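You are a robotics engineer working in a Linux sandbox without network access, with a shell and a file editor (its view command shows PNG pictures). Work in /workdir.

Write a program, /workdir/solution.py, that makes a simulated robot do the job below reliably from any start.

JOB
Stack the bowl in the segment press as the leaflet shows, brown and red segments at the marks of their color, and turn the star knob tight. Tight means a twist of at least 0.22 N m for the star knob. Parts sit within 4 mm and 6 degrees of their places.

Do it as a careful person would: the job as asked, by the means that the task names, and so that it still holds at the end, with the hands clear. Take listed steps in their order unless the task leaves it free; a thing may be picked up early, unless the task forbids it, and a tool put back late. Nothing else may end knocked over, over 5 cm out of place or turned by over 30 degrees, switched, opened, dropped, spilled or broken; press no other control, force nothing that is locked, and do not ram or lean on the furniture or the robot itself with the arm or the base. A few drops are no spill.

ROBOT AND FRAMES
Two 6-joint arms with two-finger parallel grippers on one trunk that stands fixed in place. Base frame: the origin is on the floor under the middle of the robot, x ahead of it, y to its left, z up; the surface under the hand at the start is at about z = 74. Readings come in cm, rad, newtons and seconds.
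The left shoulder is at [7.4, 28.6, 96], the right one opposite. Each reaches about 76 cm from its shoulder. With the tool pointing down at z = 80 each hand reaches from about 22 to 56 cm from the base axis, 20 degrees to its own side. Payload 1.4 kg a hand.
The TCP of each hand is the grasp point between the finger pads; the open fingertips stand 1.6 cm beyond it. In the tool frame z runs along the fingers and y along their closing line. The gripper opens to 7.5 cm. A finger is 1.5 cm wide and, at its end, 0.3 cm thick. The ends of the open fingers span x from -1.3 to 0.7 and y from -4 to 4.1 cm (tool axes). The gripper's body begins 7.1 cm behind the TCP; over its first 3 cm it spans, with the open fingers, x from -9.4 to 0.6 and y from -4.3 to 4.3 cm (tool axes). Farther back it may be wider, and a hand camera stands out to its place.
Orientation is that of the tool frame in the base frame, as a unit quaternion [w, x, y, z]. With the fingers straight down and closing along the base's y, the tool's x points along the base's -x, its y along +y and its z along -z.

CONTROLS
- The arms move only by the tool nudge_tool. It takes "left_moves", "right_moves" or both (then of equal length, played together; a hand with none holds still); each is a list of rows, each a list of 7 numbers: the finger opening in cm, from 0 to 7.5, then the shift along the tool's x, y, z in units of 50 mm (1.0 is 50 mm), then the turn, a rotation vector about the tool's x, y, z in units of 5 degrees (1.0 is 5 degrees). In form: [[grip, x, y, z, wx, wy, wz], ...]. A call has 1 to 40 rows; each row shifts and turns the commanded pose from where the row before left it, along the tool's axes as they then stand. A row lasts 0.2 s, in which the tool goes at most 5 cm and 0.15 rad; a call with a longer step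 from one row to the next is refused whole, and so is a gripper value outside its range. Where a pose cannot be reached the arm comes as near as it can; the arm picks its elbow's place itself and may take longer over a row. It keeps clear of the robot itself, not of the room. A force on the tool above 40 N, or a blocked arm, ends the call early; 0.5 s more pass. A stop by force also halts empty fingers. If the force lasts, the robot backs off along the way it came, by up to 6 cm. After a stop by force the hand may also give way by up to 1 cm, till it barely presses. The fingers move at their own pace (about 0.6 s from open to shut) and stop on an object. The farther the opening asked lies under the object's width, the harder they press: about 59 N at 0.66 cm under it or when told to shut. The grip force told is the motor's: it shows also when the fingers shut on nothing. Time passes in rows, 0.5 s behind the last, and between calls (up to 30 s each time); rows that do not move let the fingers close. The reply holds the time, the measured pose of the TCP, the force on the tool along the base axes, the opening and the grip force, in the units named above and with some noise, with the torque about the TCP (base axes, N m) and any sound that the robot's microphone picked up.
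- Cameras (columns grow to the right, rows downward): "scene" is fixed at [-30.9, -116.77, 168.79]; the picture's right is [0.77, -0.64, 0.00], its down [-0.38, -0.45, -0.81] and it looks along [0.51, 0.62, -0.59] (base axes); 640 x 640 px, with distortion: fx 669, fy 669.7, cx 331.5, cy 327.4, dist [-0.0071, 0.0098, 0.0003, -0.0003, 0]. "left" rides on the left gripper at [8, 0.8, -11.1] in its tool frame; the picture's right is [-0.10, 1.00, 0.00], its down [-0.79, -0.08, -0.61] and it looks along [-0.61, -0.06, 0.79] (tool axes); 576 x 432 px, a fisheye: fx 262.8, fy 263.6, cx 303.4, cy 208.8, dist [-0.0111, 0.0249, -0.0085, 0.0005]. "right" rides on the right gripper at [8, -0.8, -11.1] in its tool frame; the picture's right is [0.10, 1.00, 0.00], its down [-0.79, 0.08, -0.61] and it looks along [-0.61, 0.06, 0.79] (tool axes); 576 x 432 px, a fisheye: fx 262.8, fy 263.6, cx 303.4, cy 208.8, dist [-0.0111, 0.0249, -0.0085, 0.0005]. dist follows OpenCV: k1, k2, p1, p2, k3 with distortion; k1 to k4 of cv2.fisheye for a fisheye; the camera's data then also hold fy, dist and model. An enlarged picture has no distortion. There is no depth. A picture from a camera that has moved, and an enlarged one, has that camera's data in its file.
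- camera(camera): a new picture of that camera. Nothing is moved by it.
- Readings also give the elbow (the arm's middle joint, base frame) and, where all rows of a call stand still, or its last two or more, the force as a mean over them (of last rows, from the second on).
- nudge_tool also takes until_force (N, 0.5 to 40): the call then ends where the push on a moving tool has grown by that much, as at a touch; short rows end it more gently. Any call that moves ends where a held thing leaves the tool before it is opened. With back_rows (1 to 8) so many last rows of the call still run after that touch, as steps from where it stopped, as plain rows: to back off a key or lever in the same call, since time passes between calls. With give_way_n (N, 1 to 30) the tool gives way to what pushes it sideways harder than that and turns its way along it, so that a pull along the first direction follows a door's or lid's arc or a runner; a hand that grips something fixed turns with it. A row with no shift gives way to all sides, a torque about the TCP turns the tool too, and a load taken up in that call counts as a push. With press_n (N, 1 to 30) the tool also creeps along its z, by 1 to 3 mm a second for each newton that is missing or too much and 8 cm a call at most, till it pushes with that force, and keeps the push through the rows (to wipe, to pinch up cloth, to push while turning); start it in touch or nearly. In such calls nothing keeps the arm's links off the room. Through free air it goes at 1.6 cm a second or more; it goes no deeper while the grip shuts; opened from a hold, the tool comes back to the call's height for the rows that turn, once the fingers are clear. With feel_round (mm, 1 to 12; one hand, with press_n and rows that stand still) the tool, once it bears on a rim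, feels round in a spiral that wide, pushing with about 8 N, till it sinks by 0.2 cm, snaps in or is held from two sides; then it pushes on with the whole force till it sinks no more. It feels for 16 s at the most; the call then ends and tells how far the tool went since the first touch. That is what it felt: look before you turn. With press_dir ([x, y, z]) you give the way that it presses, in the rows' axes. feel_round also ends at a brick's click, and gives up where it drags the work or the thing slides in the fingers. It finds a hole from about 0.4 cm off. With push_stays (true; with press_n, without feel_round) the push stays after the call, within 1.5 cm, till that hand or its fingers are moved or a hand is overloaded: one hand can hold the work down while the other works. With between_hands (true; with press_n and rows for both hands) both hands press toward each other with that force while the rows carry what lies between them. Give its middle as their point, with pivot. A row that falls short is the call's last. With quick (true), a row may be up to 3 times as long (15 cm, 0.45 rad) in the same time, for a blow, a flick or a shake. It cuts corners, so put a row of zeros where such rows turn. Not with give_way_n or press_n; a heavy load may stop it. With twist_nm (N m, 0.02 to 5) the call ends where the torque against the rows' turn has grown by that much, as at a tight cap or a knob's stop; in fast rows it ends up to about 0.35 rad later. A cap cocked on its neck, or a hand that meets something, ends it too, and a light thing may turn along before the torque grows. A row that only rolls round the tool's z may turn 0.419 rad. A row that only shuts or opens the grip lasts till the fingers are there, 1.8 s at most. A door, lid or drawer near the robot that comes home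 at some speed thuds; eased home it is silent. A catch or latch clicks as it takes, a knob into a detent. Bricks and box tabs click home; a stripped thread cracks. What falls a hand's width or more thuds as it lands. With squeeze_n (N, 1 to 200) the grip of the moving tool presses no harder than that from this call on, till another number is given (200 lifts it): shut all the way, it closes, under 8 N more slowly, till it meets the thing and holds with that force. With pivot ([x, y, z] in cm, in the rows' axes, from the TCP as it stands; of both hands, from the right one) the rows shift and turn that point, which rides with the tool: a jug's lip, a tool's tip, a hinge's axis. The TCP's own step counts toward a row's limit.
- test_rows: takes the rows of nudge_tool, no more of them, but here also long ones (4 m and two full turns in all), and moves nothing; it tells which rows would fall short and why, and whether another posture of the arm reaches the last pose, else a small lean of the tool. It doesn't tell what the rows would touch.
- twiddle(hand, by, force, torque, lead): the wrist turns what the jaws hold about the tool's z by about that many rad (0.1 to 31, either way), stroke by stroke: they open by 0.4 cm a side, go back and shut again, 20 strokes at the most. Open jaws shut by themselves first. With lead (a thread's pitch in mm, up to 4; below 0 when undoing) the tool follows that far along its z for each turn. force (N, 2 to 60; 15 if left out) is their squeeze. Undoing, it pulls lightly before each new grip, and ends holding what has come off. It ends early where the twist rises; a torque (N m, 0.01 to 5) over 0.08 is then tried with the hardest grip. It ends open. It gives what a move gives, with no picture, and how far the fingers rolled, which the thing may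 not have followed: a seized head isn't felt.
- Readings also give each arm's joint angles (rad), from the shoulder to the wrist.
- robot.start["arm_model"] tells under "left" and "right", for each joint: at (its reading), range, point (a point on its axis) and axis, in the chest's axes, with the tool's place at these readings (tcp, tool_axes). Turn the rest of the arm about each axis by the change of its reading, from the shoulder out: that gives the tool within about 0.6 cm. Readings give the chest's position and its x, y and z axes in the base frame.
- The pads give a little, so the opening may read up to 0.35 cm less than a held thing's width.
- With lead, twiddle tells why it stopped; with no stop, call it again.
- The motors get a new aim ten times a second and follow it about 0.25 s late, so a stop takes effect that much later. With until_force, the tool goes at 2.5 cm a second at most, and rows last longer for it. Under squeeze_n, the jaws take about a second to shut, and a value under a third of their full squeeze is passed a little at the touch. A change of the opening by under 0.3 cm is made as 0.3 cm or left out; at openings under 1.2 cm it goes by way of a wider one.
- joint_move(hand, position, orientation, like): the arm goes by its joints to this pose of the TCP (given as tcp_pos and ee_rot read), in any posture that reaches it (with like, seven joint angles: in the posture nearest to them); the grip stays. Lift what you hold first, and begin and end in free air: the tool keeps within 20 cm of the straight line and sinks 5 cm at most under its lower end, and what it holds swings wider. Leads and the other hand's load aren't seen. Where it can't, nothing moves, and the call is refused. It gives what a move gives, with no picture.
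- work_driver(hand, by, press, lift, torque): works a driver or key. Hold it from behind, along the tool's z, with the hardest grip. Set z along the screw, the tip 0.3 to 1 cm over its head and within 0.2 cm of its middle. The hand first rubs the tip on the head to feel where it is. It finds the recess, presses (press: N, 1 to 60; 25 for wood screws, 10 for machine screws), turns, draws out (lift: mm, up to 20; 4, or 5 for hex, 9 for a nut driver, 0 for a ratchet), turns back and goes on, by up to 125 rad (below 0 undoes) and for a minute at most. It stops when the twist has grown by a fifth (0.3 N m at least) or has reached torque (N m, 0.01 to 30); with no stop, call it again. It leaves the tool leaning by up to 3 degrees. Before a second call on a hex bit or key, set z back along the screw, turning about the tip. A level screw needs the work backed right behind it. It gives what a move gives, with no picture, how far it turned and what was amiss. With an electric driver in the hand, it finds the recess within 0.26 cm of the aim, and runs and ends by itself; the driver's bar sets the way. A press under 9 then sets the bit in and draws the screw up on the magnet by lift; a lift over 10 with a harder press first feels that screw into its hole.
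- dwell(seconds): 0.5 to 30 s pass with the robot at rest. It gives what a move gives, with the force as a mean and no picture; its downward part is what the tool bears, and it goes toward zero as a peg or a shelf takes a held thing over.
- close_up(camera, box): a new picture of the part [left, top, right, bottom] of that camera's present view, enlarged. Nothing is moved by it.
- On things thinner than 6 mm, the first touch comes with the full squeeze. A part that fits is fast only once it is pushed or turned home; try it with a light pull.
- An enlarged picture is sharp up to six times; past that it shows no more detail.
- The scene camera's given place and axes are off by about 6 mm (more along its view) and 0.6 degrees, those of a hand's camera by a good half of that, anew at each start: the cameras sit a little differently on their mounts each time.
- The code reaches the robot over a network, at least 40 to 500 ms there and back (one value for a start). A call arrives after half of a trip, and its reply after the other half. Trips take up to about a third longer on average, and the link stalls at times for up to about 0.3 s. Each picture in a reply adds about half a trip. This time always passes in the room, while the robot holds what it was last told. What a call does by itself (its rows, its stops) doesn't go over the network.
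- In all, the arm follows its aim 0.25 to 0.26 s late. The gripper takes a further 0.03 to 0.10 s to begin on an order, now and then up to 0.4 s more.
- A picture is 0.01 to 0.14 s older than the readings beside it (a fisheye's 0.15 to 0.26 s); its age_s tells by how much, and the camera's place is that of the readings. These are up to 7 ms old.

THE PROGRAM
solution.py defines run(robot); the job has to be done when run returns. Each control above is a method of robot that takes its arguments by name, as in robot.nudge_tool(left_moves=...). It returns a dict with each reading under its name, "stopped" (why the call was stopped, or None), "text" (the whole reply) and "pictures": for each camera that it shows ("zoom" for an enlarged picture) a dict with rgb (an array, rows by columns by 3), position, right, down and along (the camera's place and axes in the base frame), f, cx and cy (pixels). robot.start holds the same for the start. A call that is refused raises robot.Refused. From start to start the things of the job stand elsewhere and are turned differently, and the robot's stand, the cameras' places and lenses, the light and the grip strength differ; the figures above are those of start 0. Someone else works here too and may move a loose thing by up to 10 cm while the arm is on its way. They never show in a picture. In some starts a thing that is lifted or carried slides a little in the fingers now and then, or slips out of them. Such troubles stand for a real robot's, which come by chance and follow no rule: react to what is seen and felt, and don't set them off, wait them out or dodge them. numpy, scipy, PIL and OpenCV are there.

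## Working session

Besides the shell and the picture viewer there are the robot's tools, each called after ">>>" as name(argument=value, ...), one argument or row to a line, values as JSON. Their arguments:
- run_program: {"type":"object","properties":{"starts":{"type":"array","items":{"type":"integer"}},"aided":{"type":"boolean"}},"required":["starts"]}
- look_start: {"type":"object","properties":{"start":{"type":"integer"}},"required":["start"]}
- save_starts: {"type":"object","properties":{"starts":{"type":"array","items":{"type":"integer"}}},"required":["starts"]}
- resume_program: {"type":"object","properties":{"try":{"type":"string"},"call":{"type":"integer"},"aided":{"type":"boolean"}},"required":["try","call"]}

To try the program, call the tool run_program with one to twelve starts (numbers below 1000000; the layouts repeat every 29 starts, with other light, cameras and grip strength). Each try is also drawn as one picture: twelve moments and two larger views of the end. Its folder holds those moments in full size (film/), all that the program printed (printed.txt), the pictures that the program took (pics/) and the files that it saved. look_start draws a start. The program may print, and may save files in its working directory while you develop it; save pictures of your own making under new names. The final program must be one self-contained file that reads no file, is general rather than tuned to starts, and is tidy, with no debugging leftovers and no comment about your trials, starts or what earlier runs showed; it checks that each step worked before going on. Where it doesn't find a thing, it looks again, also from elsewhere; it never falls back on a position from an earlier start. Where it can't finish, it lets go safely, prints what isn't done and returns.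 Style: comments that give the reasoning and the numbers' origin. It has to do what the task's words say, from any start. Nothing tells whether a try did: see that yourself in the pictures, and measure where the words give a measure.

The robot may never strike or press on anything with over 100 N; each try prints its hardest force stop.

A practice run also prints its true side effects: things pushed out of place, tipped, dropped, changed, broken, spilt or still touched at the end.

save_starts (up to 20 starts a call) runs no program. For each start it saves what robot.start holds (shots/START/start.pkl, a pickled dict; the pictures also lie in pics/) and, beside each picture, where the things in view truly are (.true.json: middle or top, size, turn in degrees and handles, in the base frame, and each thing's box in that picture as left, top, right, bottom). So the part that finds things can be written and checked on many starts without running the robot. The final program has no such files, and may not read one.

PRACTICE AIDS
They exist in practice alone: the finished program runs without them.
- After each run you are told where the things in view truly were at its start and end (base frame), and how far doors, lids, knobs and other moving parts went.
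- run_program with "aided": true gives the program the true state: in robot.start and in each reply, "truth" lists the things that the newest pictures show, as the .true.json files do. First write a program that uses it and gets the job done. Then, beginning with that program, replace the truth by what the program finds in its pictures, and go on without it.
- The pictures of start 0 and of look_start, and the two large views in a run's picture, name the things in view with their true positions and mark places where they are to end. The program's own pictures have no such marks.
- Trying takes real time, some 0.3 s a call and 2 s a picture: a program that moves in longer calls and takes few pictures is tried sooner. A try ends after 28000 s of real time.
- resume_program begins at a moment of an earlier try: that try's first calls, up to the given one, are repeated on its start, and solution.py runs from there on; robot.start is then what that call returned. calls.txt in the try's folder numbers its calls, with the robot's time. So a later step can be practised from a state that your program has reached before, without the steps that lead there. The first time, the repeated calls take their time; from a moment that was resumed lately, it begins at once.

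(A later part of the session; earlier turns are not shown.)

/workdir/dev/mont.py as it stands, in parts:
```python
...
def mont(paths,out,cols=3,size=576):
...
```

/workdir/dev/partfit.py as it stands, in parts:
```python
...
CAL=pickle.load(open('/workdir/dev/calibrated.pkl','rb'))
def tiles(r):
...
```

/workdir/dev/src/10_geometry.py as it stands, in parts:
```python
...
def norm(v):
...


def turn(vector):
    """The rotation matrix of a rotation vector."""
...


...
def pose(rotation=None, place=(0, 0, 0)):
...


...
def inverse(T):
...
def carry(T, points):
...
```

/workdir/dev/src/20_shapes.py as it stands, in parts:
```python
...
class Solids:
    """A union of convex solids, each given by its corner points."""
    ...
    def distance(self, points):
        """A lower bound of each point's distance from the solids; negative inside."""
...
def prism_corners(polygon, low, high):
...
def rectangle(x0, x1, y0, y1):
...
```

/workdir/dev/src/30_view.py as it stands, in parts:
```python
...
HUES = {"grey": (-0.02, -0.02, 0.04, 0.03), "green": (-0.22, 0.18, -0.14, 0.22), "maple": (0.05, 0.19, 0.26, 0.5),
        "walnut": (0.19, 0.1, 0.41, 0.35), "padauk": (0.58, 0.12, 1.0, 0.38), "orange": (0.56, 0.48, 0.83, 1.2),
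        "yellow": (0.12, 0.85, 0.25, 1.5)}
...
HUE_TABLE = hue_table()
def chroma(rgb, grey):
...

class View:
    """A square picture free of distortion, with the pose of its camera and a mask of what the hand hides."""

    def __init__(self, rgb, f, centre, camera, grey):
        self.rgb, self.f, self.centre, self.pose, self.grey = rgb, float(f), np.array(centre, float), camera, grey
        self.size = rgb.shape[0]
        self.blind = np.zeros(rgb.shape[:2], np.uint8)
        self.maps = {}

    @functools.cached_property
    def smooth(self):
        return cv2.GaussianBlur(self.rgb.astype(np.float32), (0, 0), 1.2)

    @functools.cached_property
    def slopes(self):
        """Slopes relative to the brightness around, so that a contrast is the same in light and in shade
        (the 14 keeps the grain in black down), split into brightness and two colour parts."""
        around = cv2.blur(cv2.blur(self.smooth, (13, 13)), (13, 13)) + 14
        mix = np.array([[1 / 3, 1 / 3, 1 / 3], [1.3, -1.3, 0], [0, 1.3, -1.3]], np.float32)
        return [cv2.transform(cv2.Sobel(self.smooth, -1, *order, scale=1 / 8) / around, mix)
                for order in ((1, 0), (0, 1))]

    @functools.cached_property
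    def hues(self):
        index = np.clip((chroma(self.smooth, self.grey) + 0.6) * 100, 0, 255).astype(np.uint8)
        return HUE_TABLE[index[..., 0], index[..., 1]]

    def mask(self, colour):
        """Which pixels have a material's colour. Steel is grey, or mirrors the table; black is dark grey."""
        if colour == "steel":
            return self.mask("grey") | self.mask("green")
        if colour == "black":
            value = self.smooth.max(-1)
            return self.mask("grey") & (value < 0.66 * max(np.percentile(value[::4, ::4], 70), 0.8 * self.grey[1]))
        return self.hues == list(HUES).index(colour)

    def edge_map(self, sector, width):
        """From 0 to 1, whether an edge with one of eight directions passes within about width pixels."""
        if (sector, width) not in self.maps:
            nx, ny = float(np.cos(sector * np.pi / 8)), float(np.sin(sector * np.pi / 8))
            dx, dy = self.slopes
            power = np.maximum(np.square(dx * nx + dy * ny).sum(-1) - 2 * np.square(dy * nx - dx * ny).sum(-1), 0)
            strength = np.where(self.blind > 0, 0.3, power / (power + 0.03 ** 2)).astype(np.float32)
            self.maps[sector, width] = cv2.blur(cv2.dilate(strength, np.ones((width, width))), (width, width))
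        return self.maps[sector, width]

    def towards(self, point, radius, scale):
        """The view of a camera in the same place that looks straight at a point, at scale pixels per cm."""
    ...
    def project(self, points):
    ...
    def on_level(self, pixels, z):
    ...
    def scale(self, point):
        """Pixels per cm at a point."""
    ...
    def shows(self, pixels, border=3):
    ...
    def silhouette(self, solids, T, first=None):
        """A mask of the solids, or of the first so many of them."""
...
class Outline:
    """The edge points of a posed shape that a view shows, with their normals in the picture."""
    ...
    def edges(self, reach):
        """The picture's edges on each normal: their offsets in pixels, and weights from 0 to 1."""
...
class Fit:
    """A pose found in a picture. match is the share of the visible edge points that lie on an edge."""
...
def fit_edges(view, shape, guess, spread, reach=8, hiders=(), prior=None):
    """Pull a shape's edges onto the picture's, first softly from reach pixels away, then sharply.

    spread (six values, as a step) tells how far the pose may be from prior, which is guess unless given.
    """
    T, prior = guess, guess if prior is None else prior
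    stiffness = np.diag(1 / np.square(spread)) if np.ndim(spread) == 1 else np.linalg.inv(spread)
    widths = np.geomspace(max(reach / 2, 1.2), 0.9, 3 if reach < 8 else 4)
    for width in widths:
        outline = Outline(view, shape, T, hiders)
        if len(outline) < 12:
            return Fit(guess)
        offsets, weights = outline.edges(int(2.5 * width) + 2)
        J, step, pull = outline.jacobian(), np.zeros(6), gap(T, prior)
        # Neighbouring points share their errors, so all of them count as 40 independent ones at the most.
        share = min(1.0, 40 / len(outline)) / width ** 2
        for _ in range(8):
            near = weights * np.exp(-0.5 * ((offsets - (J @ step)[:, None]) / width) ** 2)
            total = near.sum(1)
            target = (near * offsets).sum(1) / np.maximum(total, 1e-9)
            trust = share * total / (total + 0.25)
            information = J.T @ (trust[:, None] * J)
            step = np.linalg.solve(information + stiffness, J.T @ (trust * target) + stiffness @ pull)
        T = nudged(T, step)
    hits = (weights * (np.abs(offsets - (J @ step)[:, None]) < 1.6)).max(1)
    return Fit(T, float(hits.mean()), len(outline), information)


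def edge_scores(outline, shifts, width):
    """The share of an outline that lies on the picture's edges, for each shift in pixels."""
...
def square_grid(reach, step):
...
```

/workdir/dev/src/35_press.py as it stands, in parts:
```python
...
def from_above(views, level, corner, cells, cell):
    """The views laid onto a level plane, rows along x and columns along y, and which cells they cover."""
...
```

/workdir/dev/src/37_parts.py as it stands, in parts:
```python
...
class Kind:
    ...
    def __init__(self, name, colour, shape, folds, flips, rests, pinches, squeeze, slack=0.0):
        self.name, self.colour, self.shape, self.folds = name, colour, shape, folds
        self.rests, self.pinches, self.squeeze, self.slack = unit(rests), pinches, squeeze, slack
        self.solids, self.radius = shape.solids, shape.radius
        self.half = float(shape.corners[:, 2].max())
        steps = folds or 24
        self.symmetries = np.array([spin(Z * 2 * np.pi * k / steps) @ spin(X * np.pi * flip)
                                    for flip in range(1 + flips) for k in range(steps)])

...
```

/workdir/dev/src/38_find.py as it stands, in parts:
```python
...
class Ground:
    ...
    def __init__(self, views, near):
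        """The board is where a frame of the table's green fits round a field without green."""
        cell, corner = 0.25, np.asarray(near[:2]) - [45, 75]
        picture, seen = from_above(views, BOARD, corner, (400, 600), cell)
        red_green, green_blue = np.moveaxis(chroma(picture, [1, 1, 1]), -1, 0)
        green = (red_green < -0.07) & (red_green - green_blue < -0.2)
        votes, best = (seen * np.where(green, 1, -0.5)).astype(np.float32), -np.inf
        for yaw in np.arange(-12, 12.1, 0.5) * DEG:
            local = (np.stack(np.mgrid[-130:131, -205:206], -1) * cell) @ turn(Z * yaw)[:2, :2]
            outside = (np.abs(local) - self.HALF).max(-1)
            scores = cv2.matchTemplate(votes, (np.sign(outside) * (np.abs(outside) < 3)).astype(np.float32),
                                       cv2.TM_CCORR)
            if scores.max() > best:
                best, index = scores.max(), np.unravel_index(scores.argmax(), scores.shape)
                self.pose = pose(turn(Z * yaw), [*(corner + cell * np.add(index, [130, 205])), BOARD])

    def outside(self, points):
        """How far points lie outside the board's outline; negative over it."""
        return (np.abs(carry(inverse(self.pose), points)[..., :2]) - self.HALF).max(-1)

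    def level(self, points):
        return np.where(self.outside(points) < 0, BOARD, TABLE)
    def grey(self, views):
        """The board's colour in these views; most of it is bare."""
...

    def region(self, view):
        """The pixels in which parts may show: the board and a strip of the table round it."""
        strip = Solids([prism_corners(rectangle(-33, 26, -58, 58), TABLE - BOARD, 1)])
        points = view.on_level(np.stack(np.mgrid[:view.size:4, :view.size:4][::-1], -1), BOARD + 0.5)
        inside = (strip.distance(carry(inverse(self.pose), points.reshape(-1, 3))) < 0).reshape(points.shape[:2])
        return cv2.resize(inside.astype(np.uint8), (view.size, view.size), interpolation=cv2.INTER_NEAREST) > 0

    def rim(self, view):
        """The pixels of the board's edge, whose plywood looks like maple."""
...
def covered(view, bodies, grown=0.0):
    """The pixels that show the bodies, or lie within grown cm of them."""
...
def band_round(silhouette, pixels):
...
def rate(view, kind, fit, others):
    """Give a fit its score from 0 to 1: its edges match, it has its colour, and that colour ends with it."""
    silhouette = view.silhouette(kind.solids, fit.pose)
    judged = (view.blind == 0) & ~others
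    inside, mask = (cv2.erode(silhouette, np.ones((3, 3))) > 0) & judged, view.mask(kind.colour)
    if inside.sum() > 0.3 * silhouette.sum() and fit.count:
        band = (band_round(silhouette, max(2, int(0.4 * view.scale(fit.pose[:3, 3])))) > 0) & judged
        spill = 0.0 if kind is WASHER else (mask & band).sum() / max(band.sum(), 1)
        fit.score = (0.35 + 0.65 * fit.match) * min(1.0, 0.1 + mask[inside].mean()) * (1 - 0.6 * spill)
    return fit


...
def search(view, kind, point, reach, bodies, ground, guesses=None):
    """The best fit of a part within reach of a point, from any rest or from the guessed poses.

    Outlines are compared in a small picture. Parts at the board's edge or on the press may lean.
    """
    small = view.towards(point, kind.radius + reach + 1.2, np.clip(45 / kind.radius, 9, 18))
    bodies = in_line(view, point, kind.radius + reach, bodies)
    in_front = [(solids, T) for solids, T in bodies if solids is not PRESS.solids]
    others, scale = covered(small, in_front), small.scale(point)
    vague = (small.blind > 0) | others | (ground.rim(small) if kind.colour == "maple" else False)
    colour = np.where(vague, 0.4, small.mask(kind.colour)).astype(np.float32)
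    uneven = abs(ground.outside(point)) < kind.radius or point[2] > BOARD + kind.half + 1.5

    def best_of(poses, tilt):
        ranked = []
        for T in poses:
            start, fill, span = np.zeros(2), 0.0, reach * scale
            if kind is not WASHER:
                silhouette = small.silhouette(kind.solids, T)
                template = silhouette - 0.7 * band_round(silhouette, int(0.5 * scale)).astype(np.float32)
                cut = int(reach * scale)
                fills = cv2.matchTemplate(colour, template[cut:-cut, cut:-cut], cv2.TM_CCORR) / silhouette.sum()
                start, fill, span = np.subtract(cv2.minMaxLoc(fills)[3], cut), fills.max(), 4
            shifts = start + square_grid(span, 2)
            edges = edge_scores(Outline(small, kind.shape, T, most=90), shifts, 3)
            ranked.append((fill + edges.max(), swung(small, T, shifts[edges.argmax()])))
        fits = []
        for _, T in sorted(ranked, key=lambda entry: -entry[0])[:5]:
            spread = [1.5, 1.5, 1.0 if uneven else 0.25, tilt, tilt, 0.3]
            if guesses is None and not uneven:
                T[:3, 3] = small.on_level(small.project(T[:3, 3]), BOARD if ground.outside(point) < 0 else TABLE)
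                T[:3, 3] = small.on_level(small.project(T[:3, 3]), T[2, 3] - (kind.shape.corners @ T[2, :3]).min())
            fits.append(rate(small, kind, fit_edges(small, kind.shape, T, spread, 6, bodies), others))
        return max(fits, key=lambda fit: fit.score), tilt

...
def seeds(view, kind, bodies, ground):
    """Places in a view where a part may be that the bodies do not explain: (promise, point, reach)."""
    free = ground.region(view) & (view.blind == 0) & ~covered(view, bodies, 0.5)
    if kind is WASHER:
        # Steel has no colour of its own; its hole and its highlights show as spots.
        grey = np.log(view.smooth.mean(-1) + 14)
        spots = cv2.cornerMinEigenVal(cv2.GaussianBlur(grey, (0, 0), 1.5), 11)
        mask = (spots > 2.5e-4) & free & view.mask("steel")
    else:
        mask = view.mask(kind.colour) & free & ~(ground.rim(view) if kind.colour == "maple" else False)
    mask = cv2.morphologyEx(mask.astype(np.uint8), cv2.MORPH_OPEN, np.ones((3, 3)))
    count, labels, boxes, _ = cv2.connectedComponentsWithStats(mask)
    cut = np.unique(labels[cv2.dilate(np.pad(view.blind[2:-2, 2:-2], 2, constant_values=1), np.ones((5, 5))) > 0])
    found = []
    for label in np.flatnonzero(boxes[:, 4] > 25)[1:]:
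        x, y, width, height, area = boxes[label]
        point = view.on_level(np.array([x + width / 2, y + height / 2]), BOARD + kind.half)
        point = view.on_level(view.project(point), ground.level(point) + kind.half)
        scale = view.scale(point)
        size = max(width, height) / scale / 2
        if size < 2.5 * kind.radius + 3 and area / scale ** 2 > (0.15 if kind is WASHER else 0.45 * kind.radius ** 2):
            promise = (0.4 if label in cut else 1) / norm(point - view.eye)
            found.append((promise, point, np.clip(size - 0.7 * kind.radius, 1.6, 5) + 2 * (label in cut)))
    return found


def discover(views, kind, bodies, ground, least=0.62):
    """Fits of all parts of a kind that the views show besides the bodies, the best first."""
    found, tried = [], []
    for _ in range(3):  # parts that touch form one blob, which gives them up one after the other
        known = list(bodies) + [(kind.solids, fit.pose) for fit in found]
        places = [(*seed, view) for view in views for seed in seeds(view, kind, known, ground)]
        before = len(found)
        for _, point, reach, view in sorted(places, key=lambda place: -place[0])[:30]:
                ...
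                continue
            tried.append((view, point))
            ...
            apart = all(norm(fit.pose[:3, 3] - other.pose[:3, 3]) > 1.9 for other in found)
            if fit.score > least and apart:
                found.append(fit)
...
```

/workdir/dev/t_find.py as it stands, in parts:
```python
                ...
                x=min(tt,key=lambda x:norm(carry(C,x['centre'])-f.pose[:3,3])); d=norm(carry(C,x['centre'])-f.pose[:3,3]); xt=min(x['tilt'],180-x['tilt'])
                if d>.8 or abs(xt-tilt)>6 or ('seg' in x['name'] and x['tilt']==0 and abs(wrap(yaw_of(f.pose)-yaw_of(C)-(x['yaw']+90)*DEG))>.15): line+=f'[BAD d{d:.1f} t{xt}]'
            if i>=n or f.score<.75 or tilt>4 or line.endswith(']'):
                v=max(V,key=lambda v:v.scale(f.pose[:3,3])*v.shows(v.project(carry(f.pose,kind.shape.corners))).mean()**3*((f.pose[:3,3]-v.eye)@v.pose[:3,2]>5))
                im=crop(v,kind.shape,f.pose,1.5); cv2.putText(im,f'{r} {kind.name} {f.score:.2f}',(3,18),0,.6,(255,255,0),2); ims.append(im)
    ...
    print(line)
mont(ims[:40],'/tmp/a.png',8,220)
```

View /workdir/start0/pics/000_scene.png

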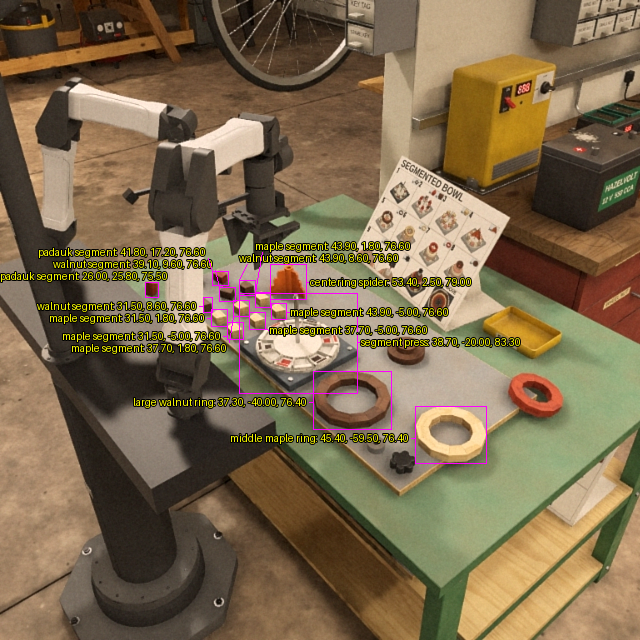

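```bash
cd /workdir/dev; sed -i 's/self.name, self.colour, self.shape, self.folds = name, colour, shape, folds/self.name, self.colour, self.shape, self.folds, self.flips = name, colour, shape, folds, flips/' src/37_parts.py; rm -f /tmp/a.png; time python3 t_find.py 9_7 10_3 10_23
```

```text
9_7 board [ 9.2 -0.2] -0.5 0.8s
 | walnut r 1.0s 0.93 | maple ri 0.5s 0.91 | padauk r 0.5s 0.90t14 | spider 0.3s 0.74 | base dis 0.7s 0.94 | maple se 7.5s 0.93 0.92 0.92 0.91 0.91 0.89 EXTRA0.89t90[BAD d32.5 t0] EXTRA0.79t90[BAD d12.4 t0] | walnut s 2.0s 0.95 0.95 0.93 | padauk s 1.5s 0.80[BAD d1.2 t0] 0.77t89[BAD d1.1 t90] MISSING | star kno 4.4s 0.84 | washer 6.8s 0.93t77 EXTRA0.89t90 EXTRA0.89t77 EXTRA0.88t77 EXTRA0.80t79 EXTRA0.78t81 EXTRA0.78t82 EXTRA0.76t90 EXTRA0.76t90 EXTRA0.74t88 EXTRA0.72t90 EXTRA0.71t90 EXTRA0.69t89 EXTRA0.69t81 EXTRA0.68t72 EXTRA0.67t88 EXTRA0.67t90 EXTRA0.66t67 EXTRA0.66t90 EXTRA0.66t90 EXTRA0.66t90 EXTRA0.66t90 EXTRA0.65t89 EXTRA0.64t41 EXTRA0.63t90 EXTRA0.63t90 EXTRA0.63t77 EXTRA0.63t89
10_3 board [9.  0.5] -0.5 0.7s
 | walnut r 0.7s 0.91 | maple ri 0.5s 0.88[BAD d0.9 t0] | padauk r 0.2s 0.88 | spider 0.3s 0.88 | base dis 0.6s 0.90 | maple se 5.4s 0.93 0.92 0.92 0.91 0.90 0.87 EXTRA0.67t90[BAD d2.8 t0] | walnut s 2.5s 0.96 0.93 0.92 EXTRA0.66[BAD d55.6 t0] EXTRA0.64t90[BAD d54.6 t0] | padauk s 0.9s 0.97[BAD d1.1 t0] 0.94[BAD d1.1 t0] 0.86 | star kno 4.8s 0.78t89 EXTRA0.62t89 | washer 5.3s 0.86t88 EXTRA0.85t88 EXTRA0.84t88 EXTRA0.84t89 EXTRA0.82t48 EXTRA0.80t88 EXTRA0.78t89 EXTRA0.76t89 EXTRA0.76t89 EXTRA0.73t89 EXTRA0.72t86 EXTRA0.71t90 EXTRA0.70t89 EXTRA0.68t89 EXTRA0.67t89 EXTRA0.65t89 EXTRA0.64t90
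10_23 board [9.  0.3] -0.5 0.7s
 | walnut r 1.1s 0.93 | maple ri 0.6s 0.90 | padauk r 0.2s 0.90 | spider 0.3s 0.90 | base dis 1.0s 0.94 | maple se 6.0s 0.97t90 0.94 0.92 0.92 0.90 0.85t90 EXTRA0.63t89[BAD d10.1 t90] | walnut s 3.1s 0.96 0.96 0.92 | padauk s 1.4s 0.97t34 0.95 0.94 | star kno 5.5s 0.76 | washer 6.1s 0.86t90 EXTRA0.83t69 EXTRA0.81t90 EXTRA0.81t58 EXTRA0.79t83 EXTRA0.79t82 EXTRA0.75t90 EXTRA0.74t81 EXTRA0.73t90 EXTRA0.72t80 EXTRA0.71t90 EXTRA0.71t70 EXTRA0.71t90 EXTRA0.70t90 EXTRA0.70t80 EXTRA0.69t88 EXTRA0.68t90 EXTRA0.68t83 EXTRA0.68t90 EXTRA0.67t89 EXTRA0.64t84 EXTRA0.63t90 EXTRA0.62t90
real	1m16.843s
user	1m16.708s
sys	0m0.626s
```

View /tmp/a.png

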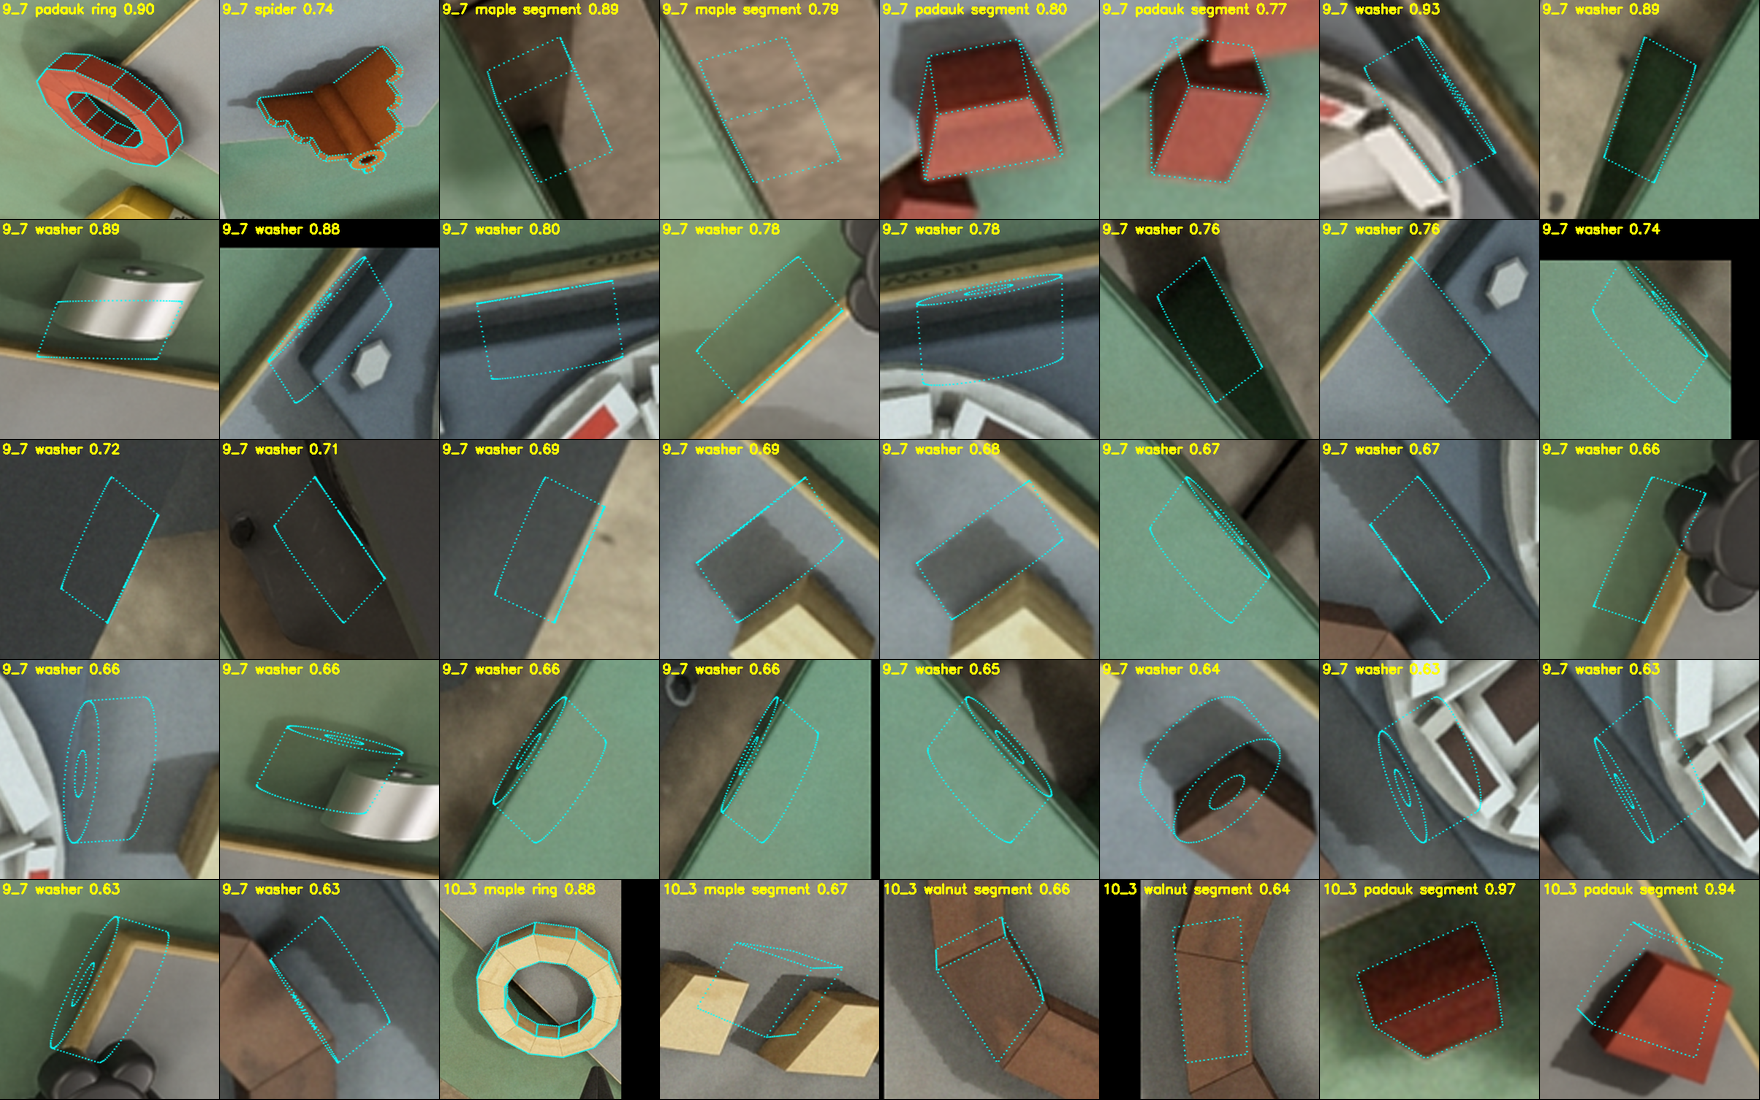

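```bash
cd /workdir/dev; cat t_parts.py | head -30; python3 - <<'E'
from partfit import *
ims=[]
for r in DATA:
    V=tiles(r); P=CAL[r][0]; y0=-85 if P[1,3]<0 else -35
    p,seen=from_above([V[i] for i in(2,3,8,9,0,1,6,7,4,5,10,11)],BOARD+.7,(10,y0),(300,520),.25); p=p[::-1,::-1].astype(np.uint8).copy()
    for x in range(20,80,10): cv2.putText(p,str(x),(0,299-(x-10)*4+4),0,.35,(255,255,0),1)
    for y in range(y0+5,y0+130,10): cv2.putText(p,str(y),(519-(y-y0)*4-8,10),0,.35,(255,255,0),1)
    ims.append(p)
Image.fromarray(np.vstack([np.hstack(ims[i:i+3]) for i in(0,3,6)])).save('/tmp/a.png')
E
```

```text
from partfit import *
ims=[]
def go(name,make,par,T_of,free=None,tilt=.008,**k):
    Vs,Ts=collect(name,make,par,T_of,**k); Vs,Ts=Vs[:24],Ts[:24]
    par,Ts=bundle(make,par,free or list(par),Vs,Ts,spread=[1,1,.08,tilt,tilt,.3]); print(' z',np.mean([T[2,3] for T in Ts]))
    o=np.argsort([-v.scale(T[:3,3]) for v,T in zip(Vs,Ts)])[:3]; ims.extend(crop(Vs[i],make(par),Ts[i]) for i in o)
    return par
sp=dict(r0=5.113,r1=3.981,r2=2.987,z0=2.73,z1=4.637,z2=6.61,cz=.491,cr=.29,t=.313,hub=1.133,top=7.107,o=.55)
go('spider',spider,sp,listed('spider',(-1.15,0,-3.55),0),reach=1.5,minscale=7)
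kp=dict(core=1.5,hub=1.1,z0=1.41,z1=2.83,top=3.0,at=1.69,lobe=.693)
def side(r): return [inverse(tocal(r))@shift([15.5,-62,76.16])@spin(Z*y*DEG)@spin(Y*90*DEG)@spin(Z*30*DEG)@shift(-2*Z) for y in range(0,360,20)] if r=='10_3' else []
Vs,Ts=collect('side',knob,kp,side,reach=1.5)
best=max(range(len(Vs)),key=lambda i:fit_edges(Vs[i],knob(kp),Ts[i],[.5,.5,.2,.1,.1,.1]).match)
V2,T2=collect('knob',knob,kp,at({'10_8':(41.5,-60.5),'10_17':(33,-60.5),'10_25':(26,-62.3),'10_28':(28,-61)},75.5,(0,20,40)),reach=1.5)
Vs=[Vs[best]]*4+V2; Ts=[Ts[best]]*4+T2
par,Ts=bundle(knob,kp,['hub','z0','z1','at','lobe'],Vs,Ts,spread=[1,1,.1,.05,.05,.3]); print([T[2].round(2) for T in Ts[3:]])
ims+=[crop(Vs[i],knob(par),Ts[i]) for i in(0,4,7)]
mont(ims,'/tmp/a.png',6,300)
```

View /tmp/a.png

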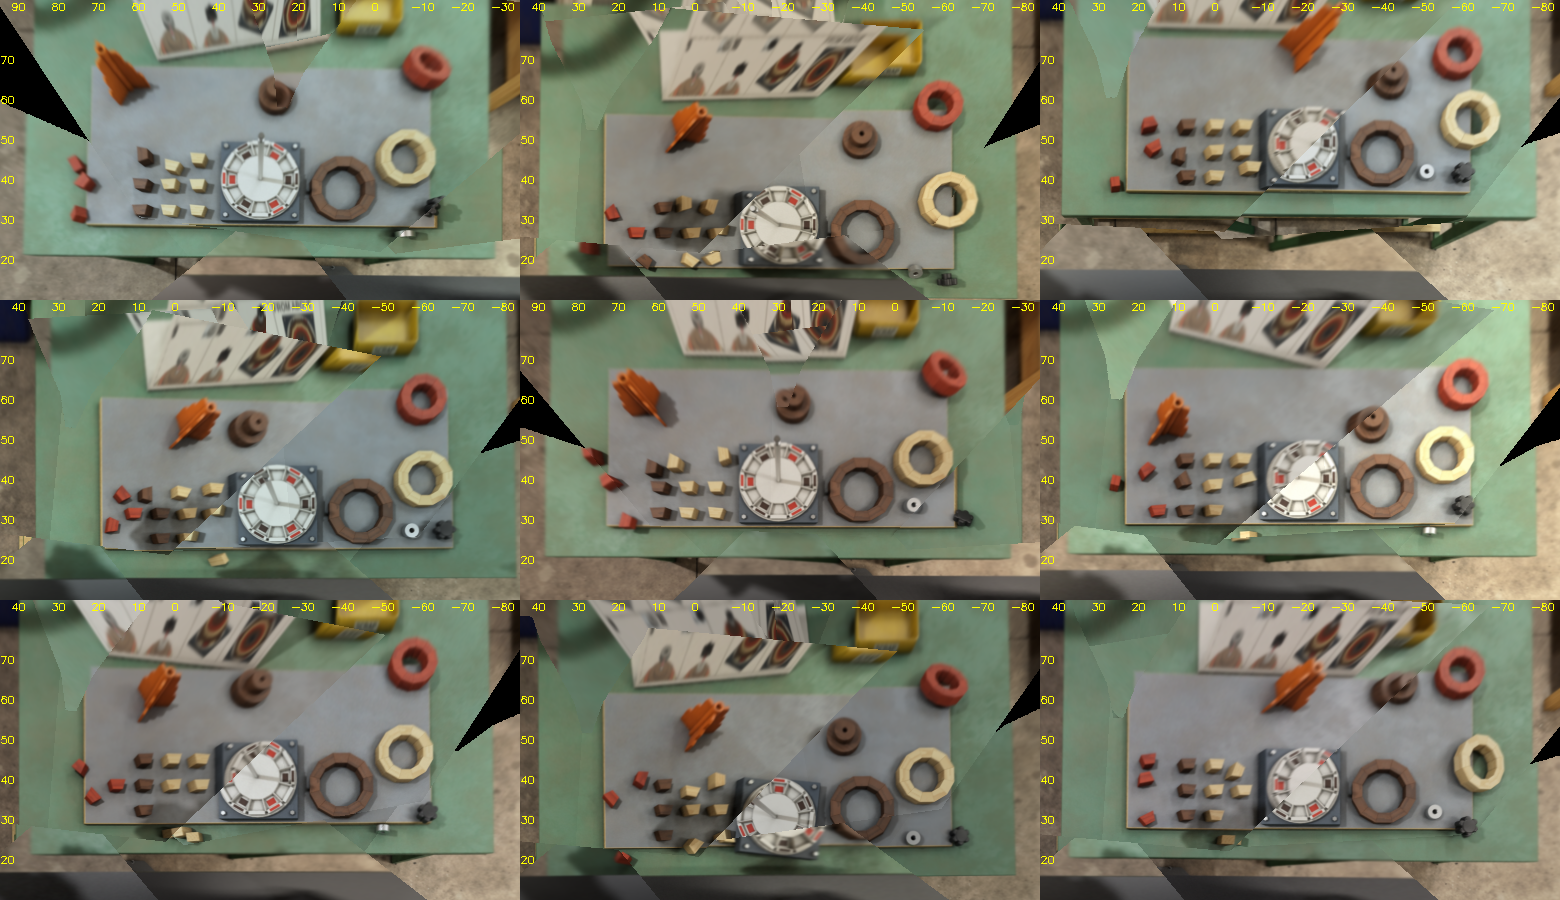

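```bash
cd /workdir/dev; cat >> partfit.py <<'E'
WASH={'9_7':(27,-7),'10_3':(17,-54),'10_8':(42,-53),'10_14':(27.5,-56),'10_15':(34,-3),'10_17':(27.5,-52),'10_23':(28,-52),'10_25':(26,-53),'10_28':(32,-53)}
E
python3 - <<'E'
from partfit import *
ims=[]
for r in DATA:
    V=tiles(r); p=np.r_[WASH[r],76.]
    W=sorted([v for v in V if (p-v.eye)@v.pose[:3,2]>5 and v.shows(v.project(p),20)],key=lambda v:norm(p-v.eye))
    for v in (W+W+W)[:3]:
        im=v.towards(p,4,22).rgb.copy(); cv2.putText(im,f'{r} {v.scale(p):.0f}',(3,14),0,.5,(255,255,0),1); ims.append(im)
mont(ims,'/tmp/a.png',9,177)
E
```

```text
(no output)
```

View /tmp/a.png

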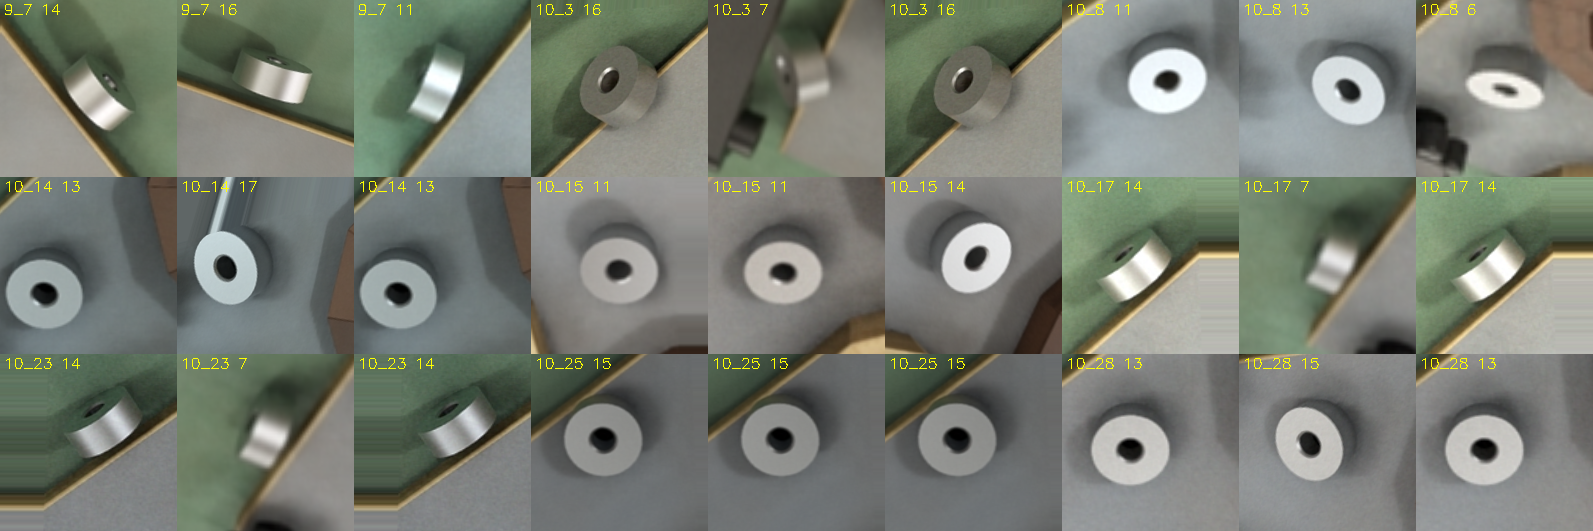

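```bash
cd /workdir/dev; python3 - <<'E'
import re
p='src/30_view.py'; s=open(p).read()
old=s[s.index('    @functools.cached_property\n    def hues(self):'):s.index('    def edge_map(')]
new='''    @functools.cached_property
    def hues(self):
        return hues_of(self.smooth, self.grey)

    def mask(self, colour):
        """Which pixels have a material's colour. Black is a dark grey; steel is a grey that stands out."""
        if colour in HUES:
            return self.hues == list(HUES).index(colour)
        if colour not in self.maps:
            value = self.smooth.mean(-1)
            if colour == "black":
                stands_out = value < 0.62 * max(np.percentile(value[::4, ::4], 70), 0.8 * self.grey[1])
            else:
                # The median over 8 cm, twice a washer's width, is what lies round it.
                cells = max(8, int(2 * self.size / self.scale(self.on_level(np.full(2, self.size / 2), BOARD))))
                coarse = cv2.resize(self.rgb, (cells, cells), interpolation=cv2.INTER_AREA)
                around = cv2.resize(cv2.medianBlur(coarse, 17), (self.size, self.size))
                stands_out = np.where(hues_of(around, self.grey) == 0, value > 1.1 * around.mean(-1), value > 45)
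            self.maps[colour] = self.mask("grey") & stands_out
        return self.maps[colour]

'''
s=s.replace(old,new)
s=s.replace('''class View:
''','''def hues_of(rgb, grey):
    index = np.clip((chroma(rgb, grey) + 0.6) * 100, 0, 255).astype(np.uint8)
    return HUE_TABLE[index[..., 0], index[..., 1]]


class View:
''')
s=s.replace('''    return Fit(T, float(hits.mean()), len(outline), information)
''','''    # One long edge fits almost anywhere, so the direction that fits worst counts as well.
    ways = np.round(np.arctan2(*outline.normals.T) / (np.pi / 4)) % 4
    worst = min(hits[ways == way].mean() for way in range(4) if (ways == way).mean() > 0.1)
    return Fit(T, float(0.6 * hits.mean() + 0.4 * worst), len(outline), information)
''')
open(p,'w').write(s)
p='src/38_find.py'; s=open(p).read()
s=s.replace('''                self.pose = pose(turn(Z * yaw), [*(corner + cell * np.add(index, [130, 205])), BOARD])
''','''                self.pose = pose(turn(Z * yaw), [*(corner + cell * np.add(index, [130, 205])), BOARD])
        # The table reaches toward the robot as far as most of what is seen before the board is green.
        ahead = corner[0] + cell * np.arange(400) - self.pose[0, 3]
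        beside = np.abs(corner[1] + cell * np.arange(600) - self.pose[1, 3]) < 50
        floor = (ahead < -23) & ((seen & ~green)[:, beside].sum(1) > 2 * (seen & green)[:, beside].sum(1) + 40)
        self.field = Solids([prism_corners(rectangle(max([-33, *ahead[floor]]), 26, -58, 58), -9, 9)])
''')
s=s.replace('''        strip = Solids([prism_corners(rectangle(-33, 26, -58, 58), TABLE - BOARD, 1)])
''','')
s=s.replace("inside = (strip.distance(carry(inverse(self.pose), points.reshape(-1, 3))) < 0).reshape(points.shape[:2])","inside = self.holds(points.reshape(-1, 3)).reshape(points.shape[:2])")
s=s.replace('''    def region(self, view):
        """The pixels in which parts may show: the board and a strip of the table round it."""''','''    def holds(self, points):
        """Whether parts may lie there: on the board or on a strip of the table round it."""
        return self.field.distance(carry(inverse(self.pose), points)) < 0

    def region(self, view):''')
s=s.replace('''        spill = 0.0 if kind is WASHER else (mask & band).sum() / max(band.sum(), 1)
        fit.score = (0.35 + 0.65 * fit.match) * min(1.0, 0.1 + mask[inside].mean()) * (1 - 0.6 * spill)''','''        spill = (mask & band).sum() / max(band.sum(), 1)
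        # Half of the washer may mirror the table.
        fill = min(1.0, 0.1 + mask[inside].mean() * (1.7 if kind is WASHER else 1))
        fit.score = (0.3 + 0.7 * fit.match) * fill * (1 - 0.6 * spill)''')
old=s[s.index('            start, fill, span = np.zeros(2)'):s.index('            edges = edge_scores(Outline(small')]
s=s.replace(old,'''            silhouette, cut = small.silhouette(kind.solids, T), int(reach * scale)
            template = silhouette - 0.7 * band_round(silhouette, int(0.5 * scale)).astype(np.float32)
            fills = cv2.matchTemplate(colour, template[cut:-cut, cut:-cut], cv2.TM_CCORR) / silhouette.sum()
            shifts = np.subtract(cv2.minMaxLoc(fills)[3], cut) + square_grid(12 if kind is WASHER else 4, 2)
''').replace("ranked.append((fill + edges.max()","ranked.append((fills.max() + edges.max()")
old=s[s.index('    free = ground.region(view)'):s.index('    mask = cv2.morphologyEx')]
s=s.replace(old,'''    mask = view.mask(kind.colour) & ground.region(view) & (view.blind == 0) & ~covered(view, bodies, 0.5)
    if kind.colour in ("maple", "steel"):
        mask &= ~ground.rim(view)
''')
s=s.replace("area / scale ** 2 > (0.15 if kind is WASHER else 0.45 * kind.radius ** 2)","area / scale ** 2 > 0.4 * kind.radius ** 2")
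s=s.replace("if fit.score > least and apart:","if fit.score > least and apart and ground.holds(fit.pose[None, :3, 3])[0]:")
s=s.replace('''        if guesses is None and not uneven:
                T[:3, 3] = small.on_level(small.project(T[:3, 3]), BOARD if ground.outside(point) < 0 else TABLE)
                T[:3, 3] = small.on_level(small.project(T[:3, 3]), T[2, 3] - (kind.shape.corners @ T[2, :3]).min())''','''        if guesses is None and not uneven:
                height = ground.level(point) - (kind.shape.corners @ T[2, :3]).min()
                T[:3, 3] = small.on_level(small.project(T[:3, 3]), height)''')
s=s.replace('''vague = (small.blind > 0) | others | (ground.rim(small) if kind.colour == "maple" else False)''','''vague = (small.blind > 0) | others | (ground.rim(small) & (kind.colour in ("maple", "steel")))''')
s=s.replace('''    for label in np.flatnonzero(boxes[:, 4] > 25)[1:]:''','''    for label in 1 + np.flatnonzero(boxes[1:, 4] > 25):''')
open(p,'w').write(s)
p='src/38_find.py'; s=open(p).read()
s=s.replace('''        self.pose = pose(turn(Z * yaw), [*(corner''','''        self.pose = pose(turn(Z * yaw), [*(corner''')
s=s.replace('''def discover(views, kind, bodies, ground, least=0.62):''','''def discover(views, kind, bodies, ground, least=0.55):''')
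open(p,'w').write(s)
p='t_find.py'; s=open(p).read()
s=s.replace("if d>.8 or","if d>1.4 or").replace("v=max(V,key=lambda v:v.scale(f.pose[:3,3])*v.shows(v.project(carry(f.pose,kind.shape.corners))).mean()**3*((f.pose[:3,3]-v.eye)@v.pose[:3,2]>5))","v=f.view").replace("mont(ims[:40],'/tmp/a.png',8,220)","mont(ims[:45],sys.argv[0] and os.environ.get('OUT','/tmp/a.png'),9,180)")
s=s.replace("ims=[]","ims=[]\n_s=search\ndef search(view,*a,**k):\n    f=_s(view,*a,**k); f.view=view; return f",1)
s=s.replace("from partfit import *","from partfit import *\nloadsrc(globals())")
open(p,'w').write(s)
E
export OMP_NUM_THREADS=1; rm -f /tmp/a.png /tmp/b.png; (python3 t_find.py 9_7 10_3 10_23 10_8 > /tmp/o1 2>&1 & OUT=/tmp/b.png python3 t_find.py 10_14 10_15 10_17 10_25 10_28 > /tmp/o2 2>&1; wait); cat /tmp/o1 /tmp/o2
```

```text
9_7 board [ 9.2 -0.2] -0.5 0.8s
 | walnut r 1.1s 0.89 | maple ri 0.4s 0.88 | padauk r 0.5s 0.84t14 | spider 0.3s 0.65 | base dis 0.6s 0.91 | maple se 6.2s 0.90 0.90 0.89 0.87 0.84 0.83 | walnut s 1.2s 0.92 0.92 0.87 | padauk s 1.4s 0.76 0.72t89 MISSING | star kno 3.0s 0.82 | washer 4.8s 0.80t85 EXTRA0.58t89
10_3 board [9.  0.5] -0.5 0.7s
 | walnut r 0.7s 0.81 | maple ri 0.7s 0.82 | padauk r 0.4s 0.80 | spider 0.3s 0.80 | base dis 0.6s 0.89 | maple se 8.4s 0.91 0.91 0.90 0.89 0.88 0.84 EXTRA0.63t89[BAD d2.6 t0] | walnut s 2.8s 0.95 0.92 0.90 EXTRA0.61t90[BAD d54.9 t0] | padauk s 0.9s 0.96 0.91 0.82 | star kno 4.7s 0.72t89 | washer 5.5s 0.74t47 EXTRA0.71t89 EXTRA0.70t80 EXTRA0.66t83 EXTRA0.61t83 EXTRA0.58t60 EXTRA0.57t82 EXTRA0.57t89
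10_23 board [9.  0.3] -0.5 0.7s
 | walnut r 1.0s 0.89 | maple ri 1.2s 0.82 | padauk r 0.5s 0.81 | spider 0.3s 0.87 | base dis 1.1s 0.92 | maple se 6.6s 0.96t90 0.91 0.90 0.89 0.89 0.85t90 | walnut s 3.0s 0.94 0.93 0.90 | padauk s 1.4s 0.97t34 0.94 0.91 | star kno 2.9s 0.73 | washer 6.4s 0.83t49 EXTRA0.66t83 EXTRA0.62t60 EXTRA0.59t81 EXTRA0.56t49 EXTRA0.55t79
10_8 board [8.2 0. ] -0.5 0.7s
 | walnut r 0.5s 0.89 | maple ri 2.8s 0.83 | padauk r 0.6s 0.80 | spider 0.4s 0.85 | base dis 0.6s 0.89 | maple se 3.8s 0.93 0.92 0.91 0.91 0.89 0.74 | walnut s 3.1s 0.95 0.94 0.94 | padauk s 0.7s 0.95 0.94 0.94t90 | star kno 1.4s 0.61 | washer 5.3s 0.86 EXTRA0.70t59 EXTRA0.67t80 EXTRA0.65t81 EXTRA0.59t77 EXTRA0.55t80
10_14 board [8.5 0.2] 1.5 0.8s
 | walnut r 1.2s 0.88 | maple ri 0.6s 0.82 | padauk r 0.3s 0.80 | spider 0.3s 0.77 | base dis 0.7s 0.91 EXTRA0.86 | maple se 9.6s 0.93t90 0.93 0.92 0.92 0.86 0.85 EXTRA0.75t13[BAD d6.3 t0] | walnut s 2.1s 0.95 0.94 0.93 | padauk s 0.9s 0.99 0.95 0.94 | star kno 3.9s 0.77 | washer 4.1s 0.62t43
10_15 board [9.5 0.2] -0.5 0.7s
 | walnut r 0.7s 0.89 | maple ri 0.4s 0.85 | padauk r 0.3s 0.79t15 | spider 0.3s 0.79 | base dis 0.5s 0.92 | maple se 5.9s 0.92 0.92 0.91 0.91 0.87 0.82 EXTRA0.63t90[BAD d63.6 t0] | walnut s 1.9s 0.93 0.91 0.90 | padauk s 1.1s 0.95 0.92 0.80t90 | star kno 3.7s 0.65t78 | washer 4.4s 0.83 EXTRA0.61t82
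10_17 board [9.2 0.2] -0.5 0.7s
 | walnut r 0.5s 0.88 | maple ri 0.3s 0.84 | padauk r 0.8s 0.81 | spider 0.3s 0.74 | base dis 0.7s 0.90 | maple se 5.5s 0.94t90 0.93 0.92 0.92 0.91 0.91 | walnut s 2.1s 0.94 0.93 0.90 | padauk s 0.8s 0.98t90 0.94 0.90 | star kno 2.7s 0.77 | washer 5.0s 0.70t89 EXTRA0.62t87 EXTRA0.55t78
10_25 board [12.   0.2] 1.0 0.7s
 | walnut r 0.5s 0.87 | maple ri 1.1s 0.81 | padauk r 0.3s 0.73t14 | spider 0.3s 0.85 | base dis 0.7s 0.91 | maple se 9.1s 0.95 0.94 0.93 0.91 0.84 0.83 | walnut s 3.0s 0.96 0.95 0.94 | padauk s 1.0s 0.97 0.89t89 0.87 | star kno 4.1s MISSING | washer 4.6s 0.81 EXTRA0.75t80 EXTRA0.66t89 EXTRA0.58t81
10_28 board [9.  0.2] -0.5 0.7s
 | walnut r 1.1s 0.87 | maple ri 0.6s 0.78t11 | padauk r 0.5s 0.83 | spider 0.3s 0.70 | base dis 1.4s 0.90 | maple se 3.1s 0.93 0.93 0.92 0.91t90 0.91 0.91 | walnut s 3.2s 0.94 0.93 0.92 | padauk s 0.9s 0.94 0.93 0.92 | star kno 4.3s 0.78 | washer 4.7s 0.88 EXTRA0.66t36 EXTRA0.58t59 EXTRA0.57t37
```

```bash
cd /tmp; python3 -c "
from PIL import Image
a=Image.open('a.png');b=Image.open('b.png');c=Image.new('RGB',(a.width,a.height+b.height));c.paste(a,(0,0));c.paste(b,(0,a.height));c.save('c.png');print(c.size)"
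```

```text
(1620, 1260)
```

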